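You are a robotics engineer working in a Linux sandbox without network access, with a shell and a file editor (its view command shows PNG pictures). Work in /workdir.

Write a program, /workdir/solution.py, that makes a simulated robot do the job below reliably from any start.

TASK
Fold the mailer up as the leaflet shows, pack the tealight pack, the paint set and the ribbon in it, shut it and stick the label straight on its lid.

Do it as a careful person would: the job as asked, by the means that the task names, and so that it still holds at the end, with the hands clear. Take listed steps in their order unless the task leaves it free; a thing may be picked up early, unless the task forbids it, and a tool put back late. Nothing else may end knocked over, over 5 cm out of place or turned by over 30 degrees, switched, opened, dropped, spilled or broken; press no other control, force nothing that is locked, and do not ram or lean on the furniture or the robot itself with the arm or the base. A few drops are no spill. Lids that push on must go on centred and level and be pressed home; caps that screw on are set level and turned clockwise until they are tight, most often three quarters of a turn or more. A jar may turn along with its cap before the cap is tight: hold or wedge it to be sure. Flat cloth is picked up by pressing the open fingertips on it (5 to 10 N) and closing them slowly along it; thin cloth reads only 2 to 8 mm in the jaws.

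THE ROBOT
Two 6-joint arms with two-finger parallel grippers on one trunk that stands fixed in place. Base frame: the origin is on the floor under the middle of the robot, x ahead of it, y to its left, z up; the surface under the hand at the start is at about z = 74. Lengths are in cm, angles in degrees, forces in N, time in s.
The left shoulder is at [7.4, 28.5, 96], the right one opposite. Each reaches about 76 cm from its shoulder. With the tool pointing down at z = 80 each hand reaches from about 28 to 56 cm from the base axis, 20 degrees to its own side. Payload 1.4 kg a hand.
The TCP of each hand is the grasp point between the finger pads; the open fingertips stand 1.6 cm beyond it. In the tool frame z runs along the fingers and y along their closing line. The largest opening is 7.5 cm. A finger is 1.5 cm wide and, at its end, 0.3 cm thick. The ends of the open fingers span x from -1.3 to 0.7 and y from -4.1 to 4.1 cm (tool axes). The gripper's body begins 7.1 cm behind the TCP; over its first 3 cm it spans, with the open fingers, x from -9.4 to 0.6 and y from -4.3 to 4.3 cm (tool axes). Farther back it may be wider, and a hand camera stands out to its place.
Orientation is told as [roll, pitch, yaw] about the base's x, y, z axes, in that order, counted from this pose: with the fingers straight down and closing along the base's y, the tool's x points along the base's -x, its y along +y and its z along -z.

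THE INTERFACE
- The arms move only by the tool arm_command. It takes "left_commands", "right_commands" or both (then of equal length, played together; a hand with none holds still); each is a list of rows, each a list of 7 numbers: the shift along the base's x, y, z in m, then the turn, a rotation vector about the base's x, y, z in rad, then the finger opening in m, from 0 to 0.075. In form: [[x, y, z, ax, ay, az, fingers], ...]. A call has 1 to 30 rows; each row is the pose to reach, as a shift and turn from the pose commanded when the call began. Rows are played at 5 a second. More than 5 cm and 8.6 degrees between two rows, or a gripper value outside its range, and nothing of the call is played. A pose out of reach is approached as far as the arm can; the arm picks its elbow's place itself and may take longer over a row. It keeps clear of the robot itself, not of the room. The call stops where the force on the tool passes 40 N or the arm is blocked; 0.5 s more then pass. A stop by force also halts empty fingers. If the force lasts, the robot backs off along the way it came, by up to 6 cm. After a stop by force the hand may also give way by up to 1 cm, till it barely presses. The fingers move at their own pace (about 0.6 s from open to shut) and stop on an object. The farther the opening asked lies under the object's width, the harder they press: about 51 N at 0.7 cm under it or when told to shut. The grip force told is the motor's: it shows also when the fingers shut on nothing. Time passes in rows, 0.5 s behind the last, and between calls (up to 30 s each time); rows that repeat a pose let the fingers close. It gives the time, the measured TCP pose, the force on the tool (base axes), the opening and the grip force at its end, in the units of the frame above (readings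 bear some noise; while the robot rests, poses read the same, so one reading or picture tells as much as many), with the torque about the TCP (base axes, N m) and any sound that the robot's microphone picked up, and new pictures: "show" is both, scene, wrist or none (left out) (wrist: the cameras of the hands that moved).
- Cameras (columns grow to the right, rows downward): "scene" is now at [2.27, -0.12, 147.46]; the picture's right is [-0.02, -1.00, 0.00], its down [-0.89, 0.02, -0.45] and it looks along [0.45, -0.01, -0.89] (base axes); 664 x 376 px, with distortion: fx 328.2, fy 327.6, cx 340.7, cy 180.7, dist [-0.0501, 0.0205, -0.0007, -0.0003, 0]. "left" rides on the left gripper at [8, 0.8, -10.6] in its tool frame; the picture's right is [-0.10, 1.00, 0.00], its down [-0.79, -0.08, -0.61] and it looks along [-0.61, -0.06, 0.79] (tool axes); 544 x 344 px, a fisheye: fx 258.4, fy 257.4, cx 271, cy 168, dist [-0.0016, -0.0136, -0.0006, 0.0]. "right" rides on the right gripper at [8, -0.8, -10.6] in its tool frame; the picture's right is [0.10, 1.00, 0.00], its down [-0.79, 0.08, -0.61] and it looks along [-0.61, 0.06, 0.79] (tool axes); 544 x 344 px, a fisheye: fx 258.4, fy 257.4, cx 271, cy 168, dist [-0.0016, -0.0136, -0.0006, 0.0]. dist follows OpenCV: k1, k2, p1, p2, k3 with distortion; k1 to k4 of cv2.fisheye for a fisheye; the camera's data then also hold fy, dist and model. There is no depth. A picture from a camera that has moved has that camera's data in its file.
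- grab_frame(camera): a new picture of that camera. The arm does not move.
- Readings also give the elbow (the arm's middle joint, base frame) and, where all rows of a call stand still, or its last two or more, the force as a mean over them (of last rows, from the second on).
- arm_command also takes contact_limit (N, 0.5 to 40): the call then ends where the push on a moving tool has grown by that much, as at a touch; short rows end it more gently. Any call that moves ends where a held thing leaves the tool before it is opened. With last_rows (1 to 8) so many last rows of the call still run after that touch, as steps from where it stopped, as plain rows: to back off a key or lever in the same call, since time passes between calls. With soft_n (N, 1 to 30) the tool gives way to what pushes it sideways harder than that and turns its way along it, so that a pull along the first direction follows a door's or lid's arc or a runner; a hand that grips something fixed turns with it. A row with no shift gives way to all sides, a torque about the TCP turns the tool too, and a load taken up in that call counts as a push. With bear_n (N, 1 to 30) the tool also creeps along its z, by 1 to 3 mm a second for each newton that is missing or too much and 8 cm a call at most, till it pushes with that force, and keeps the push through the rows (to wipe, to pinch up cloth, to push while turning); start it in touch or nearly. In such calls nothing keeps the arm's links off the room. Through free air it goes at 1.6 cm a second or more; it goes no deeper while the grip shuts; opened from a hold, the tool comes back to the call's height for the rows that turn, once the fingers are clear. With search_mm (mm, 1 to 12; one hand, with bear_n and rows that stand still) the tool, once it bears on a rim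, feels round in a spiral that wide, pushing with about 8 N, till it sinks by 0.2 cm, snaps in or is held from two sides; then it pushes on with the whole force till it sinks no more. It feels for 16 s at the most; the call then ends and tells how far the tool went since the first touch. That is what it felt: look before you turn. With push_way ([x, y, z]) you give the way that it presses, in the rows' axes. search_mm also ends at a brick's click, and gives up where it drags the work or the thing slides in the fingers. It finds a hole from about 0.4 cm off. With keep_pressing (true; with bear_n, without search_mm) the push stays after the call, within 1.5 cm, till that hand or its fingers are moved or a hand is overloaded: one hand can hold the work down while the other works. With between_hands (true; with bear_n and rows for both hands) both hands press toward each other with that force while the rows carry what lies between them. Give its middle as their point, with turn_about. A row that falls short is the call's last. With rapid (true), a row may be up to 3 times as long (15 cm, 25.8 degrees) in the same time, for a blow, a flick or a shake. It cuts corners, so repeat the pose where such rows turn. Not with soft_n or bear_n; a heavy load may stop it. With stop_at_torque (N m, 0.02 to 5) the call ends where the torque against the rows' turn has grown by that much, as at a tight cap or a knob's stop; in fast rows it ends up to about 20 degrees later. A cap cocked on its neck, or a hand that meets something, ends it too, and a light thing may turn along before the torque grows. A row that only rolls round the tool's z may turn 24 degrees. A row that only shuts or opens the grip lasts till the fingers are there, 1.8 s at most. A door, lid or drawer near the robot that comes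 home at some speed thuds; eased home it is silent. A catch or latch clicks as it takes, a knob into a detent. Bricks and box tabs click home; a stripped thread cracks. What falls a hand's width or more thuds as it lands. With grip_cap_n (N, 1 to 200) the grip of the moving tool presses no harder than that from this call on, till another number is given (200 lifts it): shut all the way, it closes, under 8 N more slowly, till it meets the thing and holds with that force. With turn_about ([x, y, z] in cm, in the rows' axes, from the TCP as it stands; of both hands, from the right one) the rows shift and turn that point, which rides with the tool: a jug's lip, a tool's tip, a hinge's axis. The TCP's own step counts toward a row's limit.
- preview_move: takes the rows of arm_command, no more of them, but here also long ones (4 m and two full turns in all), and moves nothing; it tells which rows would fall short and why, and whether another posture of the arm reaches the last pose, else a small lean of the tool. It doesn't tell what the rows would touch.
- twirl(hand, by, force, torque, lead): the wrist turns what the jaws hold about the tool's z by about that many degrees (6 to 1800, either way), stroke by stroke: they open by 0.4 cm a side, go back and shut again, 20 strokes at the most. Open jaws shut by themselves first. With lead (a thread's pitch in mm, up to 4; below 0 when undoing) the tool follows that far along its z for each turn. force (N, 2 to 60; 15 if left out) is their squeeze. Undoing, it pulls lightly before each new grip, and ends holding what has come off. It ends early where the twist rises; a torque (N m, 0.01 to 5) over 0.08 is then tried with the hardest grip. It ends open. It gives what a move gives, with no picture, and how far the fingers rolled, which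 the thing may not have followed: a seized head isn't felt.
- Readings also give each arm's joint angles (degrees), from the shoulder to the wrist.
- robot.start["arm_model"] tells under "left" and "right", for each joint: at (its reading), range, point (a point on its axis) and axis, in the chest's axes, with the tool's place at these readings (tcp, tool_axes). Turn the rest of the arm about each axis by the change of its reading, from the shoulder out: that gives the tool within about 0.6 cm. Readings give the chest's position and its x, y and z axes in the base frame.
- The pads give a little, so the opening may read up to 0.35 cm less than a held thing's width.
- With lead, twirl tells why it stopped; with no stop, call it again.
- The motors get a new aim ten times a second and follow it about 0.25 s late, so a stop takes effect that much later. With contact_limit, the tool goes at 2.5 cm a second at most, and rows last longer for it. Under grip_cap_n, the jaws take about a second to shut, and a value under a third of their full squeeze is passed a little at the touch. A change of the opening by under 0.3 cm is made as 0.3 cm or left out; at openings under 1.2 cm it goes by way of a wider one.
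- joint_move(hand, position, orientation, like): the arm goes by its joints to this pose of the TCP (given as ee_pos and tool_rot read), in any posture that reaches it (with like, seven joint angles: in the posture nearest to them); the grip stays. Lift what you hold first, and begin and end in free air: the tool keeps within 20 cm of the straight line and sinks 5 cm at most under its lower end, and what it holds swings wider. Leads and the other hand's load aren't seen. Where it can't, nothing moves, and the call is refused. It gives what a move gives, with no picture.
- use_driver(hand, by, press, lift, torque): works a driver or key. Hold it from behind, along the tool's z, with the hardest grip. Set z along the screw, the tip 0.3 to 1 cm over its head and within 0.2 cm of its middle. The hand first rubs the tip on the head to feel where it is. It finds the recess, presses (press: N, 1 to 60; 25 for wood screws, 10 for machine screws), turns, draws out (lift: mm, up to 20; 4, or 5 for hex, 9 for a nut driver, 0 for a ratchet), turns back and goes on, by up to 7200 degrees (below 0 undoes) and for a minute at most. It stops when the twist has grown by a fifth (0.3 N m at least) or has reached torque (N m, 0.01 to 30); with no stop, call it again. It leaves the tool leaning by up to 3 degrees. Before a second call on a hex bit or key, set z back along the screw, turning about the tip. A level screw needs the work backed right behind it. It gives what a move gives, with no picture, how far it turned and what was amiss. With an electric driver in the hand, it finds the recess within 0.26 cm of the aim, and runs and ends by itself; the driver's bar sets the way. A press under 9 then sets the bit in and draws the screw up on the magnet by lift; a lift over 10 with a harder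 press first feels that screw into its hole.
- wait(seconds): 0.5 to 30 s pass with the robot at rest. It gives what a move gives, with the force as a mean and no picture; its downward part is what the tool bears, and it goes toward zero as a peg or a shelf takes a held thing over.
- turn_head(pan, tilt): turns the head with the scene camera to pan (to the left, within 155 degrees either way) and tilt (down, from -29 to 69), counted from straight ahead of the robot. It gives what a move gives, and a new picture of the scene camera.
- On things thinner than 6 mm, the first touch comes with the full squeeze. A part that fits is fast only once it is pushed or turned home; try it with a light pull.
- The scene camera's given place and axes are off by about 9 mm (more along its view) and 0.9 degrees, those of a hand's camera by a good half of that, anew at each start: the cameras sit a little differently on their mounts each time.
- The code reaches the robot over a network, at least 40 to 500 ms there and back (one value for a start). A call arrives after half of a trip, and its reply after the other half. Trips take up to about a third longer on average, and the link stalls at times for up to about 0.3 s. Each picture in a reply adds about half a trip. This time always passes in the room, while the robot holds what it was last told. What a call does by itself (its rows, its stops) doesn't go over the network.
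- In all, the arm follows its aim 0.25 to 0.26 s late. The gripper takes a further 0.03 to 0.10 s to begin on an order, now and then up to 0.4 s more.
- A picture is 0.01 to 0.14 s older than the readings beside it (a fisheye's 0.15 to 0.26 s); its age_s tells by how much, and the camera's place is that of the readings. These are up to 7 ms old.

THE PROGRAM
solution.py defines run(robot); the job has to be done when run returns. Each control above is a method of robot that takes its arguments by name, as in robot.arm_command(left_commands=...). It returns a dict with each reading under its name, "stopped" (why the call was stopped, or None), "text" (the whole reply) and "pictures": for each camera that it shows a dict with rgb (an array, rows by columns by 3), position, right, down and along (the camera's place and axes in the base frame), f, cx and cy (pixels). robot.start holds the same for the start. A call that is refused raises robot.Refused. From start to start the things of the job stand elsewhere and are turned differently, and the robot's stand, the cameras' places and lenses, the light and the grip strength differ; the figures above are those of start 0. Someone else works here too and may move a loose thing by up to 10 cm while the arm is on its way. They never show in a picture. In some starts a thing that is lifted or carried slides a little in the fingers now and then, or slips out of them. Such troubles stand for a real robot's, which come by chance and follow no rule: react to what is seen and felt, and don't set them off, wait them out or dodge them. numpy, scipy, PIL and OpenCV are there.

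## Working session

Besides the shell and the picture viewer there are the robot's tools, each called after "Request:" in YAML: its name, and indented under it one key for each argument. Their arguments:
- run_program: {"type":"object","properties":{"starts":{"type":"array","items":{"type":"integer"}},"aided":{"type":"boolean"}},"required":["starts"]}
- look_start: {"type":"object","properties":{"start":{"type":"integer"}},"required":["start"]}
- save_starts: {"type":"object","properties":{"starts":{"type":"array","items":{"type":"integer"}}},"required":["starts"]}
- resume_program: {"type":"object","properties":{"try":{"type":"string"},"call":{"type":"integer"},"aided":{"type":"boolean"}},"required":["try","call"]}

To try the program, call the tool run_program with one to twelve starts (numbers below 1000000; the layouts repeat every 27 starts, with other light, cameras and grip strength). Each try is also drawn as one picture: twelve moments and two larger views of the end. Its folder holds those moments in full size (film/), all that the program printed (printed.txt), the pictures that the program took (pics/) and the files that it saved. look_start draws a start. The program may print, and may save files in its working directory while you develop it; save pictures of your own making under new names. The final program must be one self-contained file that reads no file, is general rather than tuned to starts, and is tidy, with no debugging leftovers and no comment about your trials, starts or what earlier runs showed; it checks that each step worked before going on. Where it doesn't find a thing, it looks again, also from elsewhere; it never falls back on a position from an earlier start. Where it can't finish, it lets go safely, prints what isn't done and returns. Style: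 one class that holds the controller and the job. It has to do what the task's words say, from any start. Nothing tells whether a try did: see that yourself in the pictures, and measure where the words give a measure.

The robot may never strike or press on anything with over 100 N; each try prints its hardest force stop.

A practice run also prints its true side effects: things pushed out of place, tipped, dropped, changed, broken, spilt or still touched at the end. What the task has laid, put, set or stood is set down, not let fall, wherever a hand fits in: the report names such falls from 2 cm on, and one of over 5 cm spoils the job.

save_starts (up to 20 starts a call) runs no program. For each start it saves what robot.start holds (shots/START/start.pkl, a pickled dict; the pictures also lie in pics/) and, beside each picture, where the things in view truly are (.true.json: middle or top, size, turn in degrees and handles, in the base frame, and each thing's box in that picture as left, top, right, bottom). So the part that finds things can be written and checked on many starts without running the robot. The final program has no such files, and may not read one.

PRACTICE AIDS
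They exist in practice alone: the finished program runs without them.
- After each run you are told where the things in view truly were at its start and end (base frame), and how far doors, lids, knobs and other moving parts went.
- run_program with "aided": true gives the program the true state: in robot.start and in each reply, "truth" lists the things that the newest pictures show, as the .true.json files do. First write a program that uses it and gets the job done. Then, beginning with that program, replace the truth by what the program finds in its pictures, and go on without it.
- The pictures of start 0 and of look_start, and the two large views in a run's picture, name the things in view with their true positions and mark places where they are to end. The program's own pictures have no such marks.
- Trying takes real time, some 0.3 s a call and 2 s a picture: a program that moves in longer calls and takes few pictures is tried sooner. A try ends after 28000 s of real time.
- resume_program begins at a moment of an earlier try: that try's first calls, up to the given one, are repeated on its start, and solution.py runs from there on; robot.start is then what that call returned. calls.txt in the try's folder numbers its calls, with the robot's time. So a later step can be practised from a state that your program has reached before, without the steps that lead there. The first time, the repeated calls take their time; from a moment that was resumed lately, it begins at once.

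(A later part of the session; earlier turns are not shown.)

```bash
cd /workdir; ls; wc -l src/*.py; ls runs | tail -15
```

```text
__pycache__
cal1.py
cal2.py
cal3.py
cal4.py
chk.py
chk2.py
core.py
crop.py
cs.py
cs2.py
cs3.py
dev.py
dry.py
dry2.py
e1.py
ed.py
exp.py
exp_close.py
exp_ear.py
exp_label.py
exp_left.py
exp_lid.py
exp_pack.py
exp_pv.py
exp_roll.py
exp_side.py
exp_tuck.py
f.sh
fit0.py
ft.py
geo.py
geo2.py
hook.py
job.py
kin.py
lay.py
lg.sh
loc_test.py
mk.sh
mont.py
o.sh
off.py
old
opt.py
out.sh
pics
pvfit.py
runs
shots
show.py
sm.sh
sn.py
snaps.py
solution.py
src
st
start0
sweep.py
t1.py
t10.py
t11.py
t12.py
t13.py
t14.py
t15.py
t16.py
t17.py
t18.py
t19.py
t2.py
t20.py
t21.py
t22.py
t23.py
t24.py
t25.py
t26.py
t27.py
t28.py
t29.py
t3.py
t30.py
t31.py
t32.py
t33.py
t34.py
t35.py
t36.py
t37.py
t38.py
t39.py
t4.py
t40.py
t41.py
t5.py
t6.py
t7.py
t8.py
t9.py
tips.py
tools.py
view
   151 src/1_head.py
   305 src/2_motion.py
   509 src/3_sight.py
   423 src/4_fold.py
   130 src/5_pack.py
   138 src/6_lid.py
   126 src/7_label.py
    83 src/8_job.py
  1865 total
137_start191
137_start193
138_start193
139_start195
139_start196
139_start197
139_start198
139_start199
139_start200
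139_start201
139_start202
139_start203
139_start213
139_start218
139_start220
```

```bash
cd /workdir; cat runs/139_start202/printed.txt; echo; cat runs/139_start202/calls.txt | head -120
```

```text
Trying to raise the front wall: the left hand can't reach [ 46. -22.  75.].
Trying to raise the front wall: the mailer doesn't look as it should.
Trying to raise the front wall: the mailer doesn't look as it should.
Not done: raise the front wall; fold the right front ear in; raise the back wall; fold the right back ear in; set the back wall upright; roll the right side wall over; change hands; fold the left front ear in; fold the left back ear in; roll the left side wall over; pack the three things; fold the left wing in; bend the tuck flap; fold the right wing in; shut the lid; stick the label on.

1 0.1 s preview_move
2 1.7 s arm_command
3 2.9 s turn_head
4 3.0 s grab_frame
5 4.3 s preview_move
6 8.3 s arm_command
7 8.4 s grab_frame
8 8.5 s preview_move
9 10.9 s arm_command
10 11.0 s grab_frame
11 11.2 s preview_move
12 14.6 s arm_command
13 14.7 s grab_frame
14 14.9 s preview_move
15 17.1 s arm_command
16 17.2 s grab_frame
17 17.3 s preview_move
18 19.9 s arm_command
19 20.0 s grab_frame
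20 20.2 s preview_move
21 23.2 s arm_command
22 23.3 s grab_frame
23 23.4 s preview_move
24 26.8 s arm_command
25 26.9 s grab_frame
26 27.1 s preview_move
27 30.5 s arm_command
28 30.6 s grab_frame
29 30.8 s preview_move
30 34.8 s arm_command
31 35.6 s preview_move
32 39.6 s arm_command
33 39.8 s grab_frame
34 39.9 s preview_move
35 43.5 s arm_command
36 43.6 s grab_frame
37 43.8 s preview_move
38 47.6 s arm_command
39 47.7 s grab_frame
40 47.9 s preview_move
41 51.5 s arm_command
42 51.5 s grab_frame
43 51.7 s preview_move
44 53.7 s arm_command
45 53.8 s grab_frame
46 54.0 s preview_move
47 58.4 s arm_command
48 58.5 s grab_frame
49 58.6 s preview_move
50 61.0 s arm_command
51 61.1 s grab_frame
52 61.3 s preview_move
53 64.3 s arm_command
54 64.4 s grab_frame
55 64.6 s preview_move
56 68.2 s arm_command
57 68.4 s grab_frame
58 74.4 s grab_frame
59 74.6 s preview_move
60 75.6 s arm_command
61 75.7 s grab_frame
62 75.9 s grab_frame
63 76.2 s grab_frame
64 76.4 s preview_move
65 76.5 s preview_move
66 76.7 s preview_move
67 77.6 s arm_command
68 77.7 s grab_frame
69 77.9 s grab_frame
70 78.2 s preview_move
71 82.2 s arm_command
72 82.3 s grab_frame
73 82.6 s preview_move
74 84.4 s arm_command
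75 84.5 s preview_move
76 86.5 s arm_command
77 86.6 s grab_frame
78 86.8 s preview_move
79 88.8 s arm_command
80 89.0 s grab_frame
81 89.2 s preview_move
82 91.2 s arm_command
83 91.2 s grab_frame
84 91.5 s preview_move
85 93.5 s arm_command
86 93.6 s grab_frame
87 93.8 s preview_move
88 95.6 s arm_command
89 95.7 s grab_frame
90 95.9 s preview_move
91 97.7 s arm_command
92 97.8 s preview_move
93 99.2 s arm_command
94 99.3 s preview_move
95 100.5 s arm_command
96 100.7 s preview_move
97 102.0 s arm_command
98 102.2 s preview_move
99 104.2 s arm_command
100 104.3 s preview_move
101 108.9 s arm_command
102 109.7 s joint_move
103 109.8 s preview_move
104 110.8 s arm_command
105 111.6 s joint_move
106 111.7 s grab_frame
107 112.7 s preview_move
108 113.7 s arm_command
109 113.8 s grab_frame
110 114.0 s grab_frame
111 114.2 s grab_frame
112 114.5 s preview_move
113 114.6 s preview_move
114 114.7 s preview_move
115 114.8 s preview_move
116 114.9 s preview_move
117 115.0 s preview_move
118 115.1 s preview_move
119 115.2 s preview_move
120 115.3 s preview_move
```

```bash
cd /workdir; cat src/1_head.py src/2_motion.py
```

```text
"""Folds a roll-end mailer from its flat blank, packs three things in it, shuts it and labels its lid.

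Lengths are in cm, angles in degrees and forces in N. The mailer's frame has its origin on the table under the middle
of the base panel, u toward the lid and v to the left. A waypoint is a dict with the fingertips' place (tip), the
tool's axes (rot), the opening (grip) and the force and torque that the soft arm is to exert there (push).
"""
import re
from contextlib import suppress
from functools import partial
from types import SimpleNamespace

import cv2
import numpy as np
from scipy.ndimage import map_coordinates
from scipy.optimize import least_squares, minimize
from scipy.spatial.transform import Rotation

HANDS = ("left", "right")
SIDE = {"left": 1, "right": -1}
OTHER = {"left": "right", "right": "left"}
UP = np.array([0.0, 0.0, 1.0])
TABLE = 74.0

JOINTS = [0, 1, 3, 4, 5, 6]
DOWN = np.diag([-1.0, 1.0, -1.0])
TIP = np.array([0.0, 0.0, 1.6])
WRIST = np.array([4.4, 0.0, 16.63])
CAMERA = np.array([8.0, 0.0, -12.2])
UPPER_ARM, FOREARM = 26.4, np.hypot(6, 24.5)
TIP_CORNERS = np.array([[0.67, 3.95, 1.6], [0.67, -3.95, 1.6]])
FRICTION = np.array([0.17, 0.68, 0.45, 0.3, 0.35, 0.33])
STIFFNESS = np.array([80.0, 80.0, 80.0, 10.0, 10.0, 10.0])

CARD = 0.29
LID_TOP = 6.6
# Panels of the flat blank: parent, the way from the crease to the free edge, corners (the first lies on the crease).
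PANELS = {
    "base": (None, None, [(-5.62, -9.82), (5.62, -9.82), (5.62, 9.82), (-5.62, 9.82)]),
    "front": ("base", (-1, 0), [(-5.62, -9.45), (-11.85, -9.45), (-11.85, 9.45), (-5.62, 9.45)]),
    "back": ("base", (1, 0), [(5.62, -9.45), (11.93, -9.45), (11.93, 9.45), (5.62, 9.45)]),
    "lid": ("back", (1, 0), [(11.93, -8.62), (22.95, -8.62), (22.95, 8.62), (11.93, 8.62)]),
    "tuck": ("lid", (1, 0), [(22.95, -8.2), (27, -8.2), (28.1, -7.6), (28.55, -6.4), (28.55, 6.4), (28.1, 7.6),
                             (27, 8.2), (22.95, 8.2)])}
SIDE_PANELS = {
    "front_ear": ("front", [(-5.9, 9.45), (-5.9, 14.6), (-10.3, 14.6), (-11.6, 12.2), (-11.6, 9.45)]),
    "back_ear": ("back", [(5.9, 9.45), (5.9, 14.6), (10.3, 14.6), (11.7, 12.2), (11.7, 9.45)]),
    "wing": ("lid", [(12.2, 8.62), (13.2, 10.8), (15, 12.7), (17.5, 13.8), (20.5, 13.8), (22.6, 8.62)]),
    "outer": ("base", [(-5.65, 9.82), (-5.65, 16.14), (5.65, 16.14), (5.65, 9.82)]),
    "top": ("{}_outer", [(-5.5, 16.14), (-5.3, 16.83), (5.3, 16.83), (5.5, 16.14)]),
    "inner": ("{}_top", [(-5.3, 16.83), (-5.1, 22.9), (5.1, 22.9), (5.3, 16.83)])}
PANELS.update({f"{hand}_{name}": (parent.format(hand), (0, side), [(u, side * v) for u, v in corners])
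               for hand, side in SIDE.items() for name, (parent, corners) in SIDE_PANELS.items()})
RIMS = {name: np.vstack([np.linspace(a, b, int(np.hypot(*np.subtract(b, a)) / 0.6) + 1, endpoint=False)
                         for a, b in zip(corners, np.roll(corners, -1, 0))])
        for name, (_, _, corners) in PANELS.items()}
FLAT = np.vstack(list(RIMS.values()))
# Points of the table that have to be free for the blank, to fold its right and left side, and to pack and shut it.
ROOM_BLANK = FLAT[FLAT[:, 0] > -4]
ROOM_RIGHT = np.vstack([ROOM_BLANK, [(u, -24) for u in range(3, 22, 3)], [(-3.5, 24)]])
ROOM_TRAY = np.array([(u, v) for u in (-3, 0, 3, 6) for v in (-11, 11)])
ROOM_LEFT = np.vstack([ROOM_TRAY, [(u, v) for u in range(-3, 21, 3) for v in (14, 21, 28, 28 if u > 3 else 34.5)]])

# Each thing's size, how well a picture has to match it (anywhere, and where it is expected), and the height that it
# lies at; for those to pack, their place across the mailer and the tool's outward lean there.
SIZES = {"tealight pack": (8.2, 4.2, 2.0), "paint set": (8.8, 3.2, 2.0), "ribbon": (5.2, 5.2, 1.8),
         "label": (6.6, 9.0, 0.0)}
LEAST_MATCH = {"tealight pack": (0.65, 0.48), "paint set": (0.45, 0.4), "ribbon": (0.45, 0.4), "label": (0.55, 0.5)}
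BOARD, FEEDER = 0.9, 7.5
PLACES = {"tealight pack": (5.2, 8), "paint set": (-5.3, -8), "ribbon": (-0.3, 0)}


def sin(angle):
    return np.sin(np.radians(angle))


def cos(angle):
    return np.cos(np.radians(angle))


def acos(value):
    return np.degrees(np.arccos(np.clip(value, -1, 1)))


def atan(y, x):
    return np.degrees(np.arctan2(y, x))


def turn(vector):
    """Rotation matrix of a rotation vector."""
    return cv2.Rodrigues(np.radians(np.asarray(vector, float)))[0]


def turn_of(matrix):
    """Rotation vector of a rotation matrix."""
    return Rotation.from_matrix(matrix).as_rotvec(degrees=True)


def rpy(roll, pitch, yaw):
    return turn([0, 0, yaw]) @ turn([0, pitch, 0]) @ turn([roll, 0, 0]) @ DOWN


def facing(z, x):
    """Tool axes with the fingers along z and the camera toward x."""
    x = x - z * (z @ x)
    x = x / np.linalg.norm(x)
    return np.array([x, np.cross(z, x), z]).T


def lean(hand, yaw, out, back):
    """Tool axes with the camera turned outward by yaw and the wrist leaning out and back toward the robot."""
    return turn([-SIDE[hand] * out, -back, 0]) @ turn([0, 0, -SIDE[hand] * yaw]) @ DOWN


def sideways(hand, out, back):
    """Tool axes of a hand that reaches in from its side, with the jaws closing along u tilted up by back."""
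    return turn([0, -back, 0]) @ lean(hand, 90, out, 0)


def label_grip(dip):
    """Tool axes of the left hand that has the label's near left corner between its fingers, dipping forward."""
    return turn([0, dip, 0]) @ turn([0, 0, -35]) @ facing(np.array([1.0, 0, 0]), np.array([0, -1.0, 0]))


def waypoint(tip, rot, grip=0.0, push=(0, 0, 0), **more):
    return dict(tip=np.asarray(tip, float), rot=rot, grip=grip, push=push, **more)


def beside(goal, shift, **more):
    return {**goal, "tip": goal["tip"] + shift, "push": (0, 0, 0), **more}


def backed(goal, distance, **more):
    return beside(goal, -distance * goal["rot"][:, 2], **more)


def rolled(goal, angle, v):
    """The waypoint of a hand that tips the mailer over the line on the table at v."""
    spin = turn([-np.sign(v) * angle, 0, 0])
    return {**goal, "tip": spin @ (goal["tip"] - [0, v, 0]) + [0, v, 0], "rot": spin @ goal["rot"]}


class Job:
    def __init__(self, robot):
        self.robot = robot
        self.reply = robot.start
        self.arms = {hand: self.make_arm(hand) for hand in HANDS}
        self.scene_error = np.zeros(6)
        self.nearest = self.box = self.place = self.filled = self.taken_from = self.slip = None
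        self.angles, self.to_pack = {}, list(PLACES)
        self.clicks = 0

    # ---------------------------------------------------------------- kinematics

    def make_arm(self, hand):
        side = SIDE[hand]
        arm = SimpleNamespace(
            hand=hand, limits=np.array(self.robot.start["arm_model"][hand]["range"])[JOINTS],
            points=np.array([[6, 0, 91.9], [8, 0, 96], [8, 0, 122.4], [2, 0, 146.9], [2, 0, 154.29], [2, 0, 154.29]])
            + [0, 30 * side, 0], axes=np.array([[0, 0, -side], *[[0, 1, 0]] * 3, [-side, 0, 0], [0, 1, 0]], float),
            error=np.zeros(21), lag=np.array([-FRICTION, FRICTION]), way=np.zeros(6),
            grip=min(self.width(hand), 7.5), push=np.zeros(6), held_box=None, sent=self.read_pose(hand), stopped=False)
        arm.q = self.solve(arm, *arm.sent)[0]
        return arm

    @staticmethod
    def fk(arm, q):
        """TCP, tool axes, joint points and joint axes as the motors read them."""
        rot, shift, points, axes = np.eye(3), np.zeros(3), [], []
        for point, axis, angle in zip(arm.points, arm.axes, q):
            points.append(rot @ point + shift)
            axes.append(rot @ axis)
            rot = rot @ turn(axis * angle)
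            shift = points[-1] - rot @ point
        rot = rot @ turn([90 * SIDE[arm.hand], 0, 0])
        return points[-1] + rot @ WRIST, rot, np.array(points), np.array(axes)

    @staticmethod
    def solve(arm, tcp, rot):
        """Joint readings for a pose of the TCP, and the reach that is left."""
        side, wrist = SIDE[arm.hand], tcp - rot @ WRIST - [6, 30 * SIDE[arm.hand], 96]
        swing = atan(wrist[1], wrist[0])
        rot = turn([0, 0, -swing]) @ rot
        pitch, bend = atan(rot[0, 2], rot[2, 2]) % 360, acos(-side * rot[1, 2])
        out, up = np.hypot(*wrist[:2]) - 2 - 7.39 * sin(pitch), wrist[2] - 7.39 * cos(pitch)
        elbow = max(acos((out ** 2 + up ** 2 - UPPER_ARM ** 2 - FOREARM ** 2) / (2 * UPPER_ARM * FOREARM)), 5)
        shoulder = atan(out, up) - atan(FOREARM * sin(elbow), UPPER_ARM + FOREARM * cos(elbow))
        elbow += atan(6, 24.5)
        x = turn([side * bend, 0, 0]) @ turn([0, -pitch, 0]) @ rot[:, 0]
        return (np.array([-side * swing, shoulder, elbow, pitch - shoulder - elbow, bend, atan(-x[2], x[0])]),
                UPPER_ARM + FOREARM - np.hypot(out, up))

    def true_pose(self, arm, q, error=None):
        """Where the fingertips truly are at these joint readings."""
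        error = arm.error if error is None else error
        tcp, rot = self.fk(arm, q + error[:6])[:2]
        mount = turn(error[9:12])
        rot = mount @ rot
        return arm.points[0] + mount @ (tcp - arm.points[0]) + error[6:9] + rot @ (TIP + error[18:21]), rot

    def ik(self, arm, tip, rot):
        """Joint readings that truly put the fingertips at this pose, and about how far it is within reach."""
        error = arm.error
        mount = turn(error[9:12])
        tcp = arm.points[0] + mount.T @ (tip - rot @ (TIP + error[18:21]) - error[6:9] - arm.points[0])
        q, slack = self.solve(arm, tcp, mount.T @ rot)
        q -= error[:6]
        return q, min(slack, np.minimum(q - arm.limits[:, 0], arm.limits[:, 1] - q).min() / 4)

    def margin(self, hand, *goals):
        return min(self.ik(self.arms[hand], goal["tip"], goal["rot"])[1] for goal in goals)

    def read_pose(self, hand):
        return np.array(self.reply[hand + "_ee_pos"]), rpy(*self.reply[hand + "_tool_rot"])

    def read_joints(self, hand):
        return self.solve(self.arms[hand], *self.read_pose(hand))[0]

    def width(self, hand):
        return self.reply[hand + "_grip_width"]

    def where(self, hand):
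        return self.true_pose(self.arms[hand], self.read_joints(hand))[0]

    def aim(self, hand):
        arm = self.arms[hand]
        return waypoint(*self.true_pose(arm, arm.q), arm.grip)

    # ---------------------------------------------------------------- motion

    def command_for(self, arm):
        """The row to command so that the soft joints come to arm.q and push with arm.push."""
        at, rot, points, axes = self.fk(arm, arm.q)
        torque = np.cross(axes, (at + rot @ TIP - points) / 100) @ arm.push[:3] + axes @ arm.push[3:] / 100
        q = arm.q + arm.lag[0] + (arm.lag[1] - arm.lag[0]) * (arm.way + 1) / 2 + np.degrees(torque / STIFFNESS)
        return *self.fk(arm, np.clip(q, arm.limits[:, 0] + 0.5, arm.limits[:, 1] - 0.5))[:2], arm.grip

    def leg(self, arm, goal, step):
        """The rows that a waypoint needs, and the joint readings along a straight or (if free) a swung way to it."""
        tip, rot = self.true_pose(arm, arm.q)
        shift, spin = goal.get("tip", tip) - tip, turn_of(goal.get("rot", rot) @ rot.T)
        pace, first = goal.get("step", step), arm.q

        def straight(part):
            q, margin = self.ik(arm, tip + part * shift, turn(part * spin) @ rot)
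            if margin < -2.5:
                raise RuntimeError(f"the {arm.hand} hand can't reach {np.round(tip + part * shift)}")
            return np.clip(q, arm.limits[:, 0] + 1, arm.limits[:, 1] - 1)

        last = straight(1)
        rows = max(goal.get("rows", 1), np.linalg.norm(shift) / pace, np.linalg.norm(spin) / min(6.0, 4 * pace),
                   abs(last - first).max() / 7)
        return rows, (lambda part: first + part * (last - first)) if goal.get("free") else straight

    def move(self, step=2.5, rest=1, frame=None, **paths):
        """Moves one or both hands through waypoints, in the base frame or in the one that frame gives for a hand."""
        options = {key: paths.pop(key) for key in list(paths) if key not in HANDS}
        paths = {hand: path if isinstance(path, list) else [path] for hand, path in paths.items()}
        rows, before = {hand: [] for hand in paths}, {hand: dict(vars(self.arms[hand])) for hand in paths}
        try:
            for index in range(max(map(len, paths.values()))):
                goals = {hand: path[index] if index < len(path) else {} for hand, path in paths.items()}
                self.add_rows(rows, {hand: self.placed(goal, frame(hand)) if frame else goal
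                                     for hand, goal in goals.items()}, step)
        except RuntimeError:
            for hand, state in before.items():
                vars(self.arms[hand]).update(state)
            raise
        self.play({hand: poses + poses[-1:] * rest for hand, poses in rows.items()}, **options)

    def add_rows(self, rows, goals, step):
        legs, count = {}, 1
        for hand, goal in goals.items():
            arm = self.arms[hand]
            needed, joints = self.leg(arm, goal, step)
            extra = np.r_[goal.get("push", arm.push), 0, 0, 0][:6] - arm.push
            legs[hand] = joints, arm.push, extra, arm.grip, goal.get("grip", arm.grip) - arm.grip
            count = max(count, needed, np.linalg.norm(extra[:3]) / 2.5)
        count = int(np.ceil(count - 0.01))
        for part in np.arange(1, count + 1) / count:
            for hand, (joints, push, extra, grip, wider) in legs.items():
                arm, q = self.arms[hand], joints(part)
                arm.way = np.clip(arm.way + (q - arm.q) / 0.1, -1, 1)
                arm.q, arm.push, arm.grip = q, push + part * extra, grip + part * wider
                rows[hand].append(self.command_for(arm))

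    def commands(self, rows, margin=0.0):
        """The first rows as arm_command takes them, or nearer to the robot by a margin."""
        def row(origin, axes, tcp, rot, grip):
            return [*((tcp - origin - [margin, 0, margin / 2]) / 100), *np.radians(turn_of(rot @ axes.T)),
                    np.clip(grip, 0, 7.5) / 100]

        return {hand + "_commands": [row(*self.arms[hand].sent, *pose) for pose in poses[:30]]
                for hand, poses in rows.items()}

    def within_reach(self, rows):
        """Shifts those of the first rows that would come too near the robot's body or the other arm."""
        for _ in range(10):
            rows = self.in_short_steps(rows)
            text = self.robot.preview_move(**self.commands(rows, 0.6))["text"]
            faults = re.findall(r"(left|right) hand would fall short: row ([\d, ]+)(.*)", text)
            if not faults:
                return rows
            for hand, numbers, reason in faults:
                for index in map(int, numbers.split(",")):
                    tcp, rot, grip = rows[hand][index - 1]
                    way = np.array([2, 0, 1] if "body" in reason else [0, SIDE[hand], 0] if "other arm" in reason
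                                   else [40, 20 * SIDE[hand], 90] - tcp)
                    rows[hand][index - 1] = tcp + 0.6 * way / np.linalg.norm(way), rot, grip
        self.halt()
        raise RuntimeError("a move is out of reach")

    def clear_of_trunk(self, hand, goals):
        arm = self.arms[hand]
        poses = [self.command_for(SimpleNamespace(**{
            **vars(arm), "q": self.ik(arm, goal["tip"], goal["rot"])[0], "push": goal["push"], "grip": goal["grip"]}))
            for goal in goals]
        return "body" not in self.robot.preview_move(**self.commands({hand: poses}, 0.6))["text"]

    def halt(self):
        """Takes the plan back to where the arms have got to."""
        for hand, arm in self.arms.items():
            arm.q, arm.push = self.read_joints(hand), np.zeros(6)

    def play(self, rows, **options):
        """Sends rows to the robot; goes on after a slight shortfall, and once after a stop that leaves no force."""
        stops = 0
        while len(next(iter(rows.values()))):
            rows = self.within_reach(rows)
            self.reply = self.robot.arm_command(**self.commands(rows), **options)
            text, stop = self.reply["text"], self.reply["stopped"]
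            self.clicks += sum(heard.count("click") for heard in re.findall("heard:.*", text))
            short = re.search(r"row (\d+).*short by ([\d.]+) cm and ([\d.]+) degrees", text)
            done = int(short[1]) if short else 30
            for hand, poses in rows.items():
                self.arms[hand].sent = poses[:done][-1][:2]
            if stop or short and (float(short[2]) > 0.6 or float(short[3]) > 8):
                stops += "left the tool" not in (stop or "")
                for hand, arm in self.arms.items():
                    arm.sent, arm.stopped = self.read_pose(hand), True
                    rows.setdefault(hand, [self.command_for(arm)] * len(poses))
                row = re.search(r"row (\d+)", stop or "")
                if not row or stops > 1 or stops and max(map(self.strain, HANDS)) > 8:
                    self.halt()
                    raise RuntimeError(f"a move was cut short: {stop or 'out of reach'}")
                done = max(int(row[1]) - 1, 0)
            rows = {hand: poses[done:] for hand, poses in rows.items()}

    def strain(self, hand):
        """How much harder the hand pushes than it is meant to."""
        return np.linalg.norm(self.reply[hand + "_wrist_force"]) - np.linalg.norm(self.arms[hand].push[:3])

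    def in_short_steps(self, rows):
        """Puts further rows between those that lie farther apart than a row can go."""
        last, short = {hand: self.arms[hand].sent for hand in rows}, {hand: [] for hand in rows}
        for poses in zip(*rows.values()):
            steps = [(tcp - last[hand][0], turn_of(rot @ last[hand][1].T)) for hand, (tcp, rot, _) in zip(rows, poses)]
            count = 1 + int(max(max(np.linalg.norm(shift) / 4.8, np.linalg.norm(spin) / 8.2) for shift, spin in steps))
            for hand, (shift, spin), pose in zip(rows, steps, poses):
                short[hand] += [(last[hand][0] + shift * part, turn(spin * part) @ last[hand][1], pose[2])
                                for part in np.arange(1, count + 1) / count]
                last[hand] = pose
        return short

    def settle(self, hand):
        """Learns how far each joint trails and takes out what is left of the miss, unless the hand is held back."""
        arm, usual = self.arms[hand], np.array([-FRICTION, FRICTION])
        lag, strain = arm.lag.copy(), self.strain(hand)
        for _ in range(3):
            if np.linalg.norm(self.where(hand) - self.aim(hand)["tip"]) < 0.1:
                return
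            for joint, miss in enumerate(arm.q - self.read_joints(hand)):
                if abs(arm.way[joint]) == 1 and abs(miss) < 1.5:
                    arm.lag[int(arm.way[joint] > 0), joint] += miss
                if abs(miss) > 0.06:
                    arm.way[joint] = np.sign(miss)
            arm.lag = np.clip(arm.lag, usual - 1, usual + 1)
            self.play({hand: [self.command_for(arm)] * 2})
            if self.strain(hand) > strain + 5:
                arm.lag = lag
                return self.play({hand: [self.command_for(arm)] * 2})

    def send_to(self, hand, tcp, rot):
        """Commands a pose outright, not as a shift from the last one."""
        angles = Rotation.from_matrix(rot @ DOWN).as_euler("xyz", degrees=True)
        self.reply = self.robot.joint_move(hand=hand, position=list(tcp), orientation=list(angles),
                                           like=self.reply[hand + "_joint angles"])
        self.arms[hand].sent, self.arms[hand].stopped = (tcp, rot), False

    def take_aside(self, goals, frame=None):
        """Takes hands into free air and there renews their commands, if a stop has left these in doubt."""
        self.move(step=4, frame=frame, **goals)
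        for hand in goals:
            if self.arms[hand].stopped:
                with suppress(self.robot.Refused):
                    self.send_to(hand, *self.arms[hand].sent)

    def park(self, *hands):
        """Takes hands well aside and opens them, unless one has the label."""
        self.take_aside({hand: waypoint([30, 42 * SIDE[hand], 96], DOWN, 7.5 * (self.slip is None), free=True)
                         for hand in hands})

    # ---------------------------------------------------------------- the mailer's frame

    @staticmethod
    def at(points, box):
        """Base-frame place of points in the frame that stands on the table at box (x, y, yaw)."""
        return np.asarray(points, float) @ turn([0, 0, box[2]]).T + [box[0], box[1], TABLE]

    def local(self, points):
        return (np.asarray(points, float) - [*self.box[:2], TABLE]) @ turn([0, 0, self.box[2]])

    def placed(self, goal, box):
        spin, goal = turn([0, 0, box[2]]), dict(goal)
        if "tip" in goal:
            goal["tip"], goal["rot"] = self.at(goal["tip"], box), spin @ goal["rot"]
        if "push" in goal:
            goal["push"] = (np.reshape(goal["push"], (-1, 3)) @ spin.T).ravel()
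        return goal

    def box_for(self, hand):
        """The mailer's place; a hand that holds it keeps the one that it took hold in or has carried it to."""
        held = self.arms[hand].held_box
        return self.box if held is None else held

    def work(self, hand=None, path=None, **more):
        """Moves through waypoints in the mailer's frame."""
        self.move(frame=self.box_for, **({hand: path} if hand else {}), **more)

    def drive(self, hand, goal, tolerance=0.5):
        """Goes to a waypoint against a crease, the harder the farther it falls short; gives what is still missing."""
        self.work(hand, goal)
        arm = self.arms[hand]
        way = arm.push[:3] / np.linalg.norm(arm.push[:3])
        for left in range(4, -1, -1):
            miss = (self.aim(hand)["tip"] - self.where(hand)) @ way
            if miss < tolerance or not left:
                return miss
            self.move(**{hand: dict(push=arm.push[:3] + way * min(1.3 * miss, 2.5))})

    @staticmethod
    def folded(name, points, angles):
        """Mailer-frame place of points of a panel, given as in the flat blank with their height over its middle."""
        points = np.asarray(points, float)
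        while name != "base":
            parent, (du, dv), corners = PANELS[name]
            if angles.get(name):
                crease = np.r_[corners[0], 0]
                points = (points - crease) @ turn(np.array([dv, -du, 0]) * angles[name]).T + crease
            name = parent
        return points + [0, 0, CARD / 2]

    def poke(self, name, u, v, angles, rot, gap, force=0.0, grip=0.0, finger=0, **more):
        """The waypoint where the fingertips, or one of them, push the outside of a panel folded to these angles."""
        point, ahead = self.folded(name, [(u, v, -gap), (u, v, 1 - gap)], angles)
        return waypoint(point + finger * rot[:, 1] * grip / 2, rot, grip, force * (ahead - point), **more)
```

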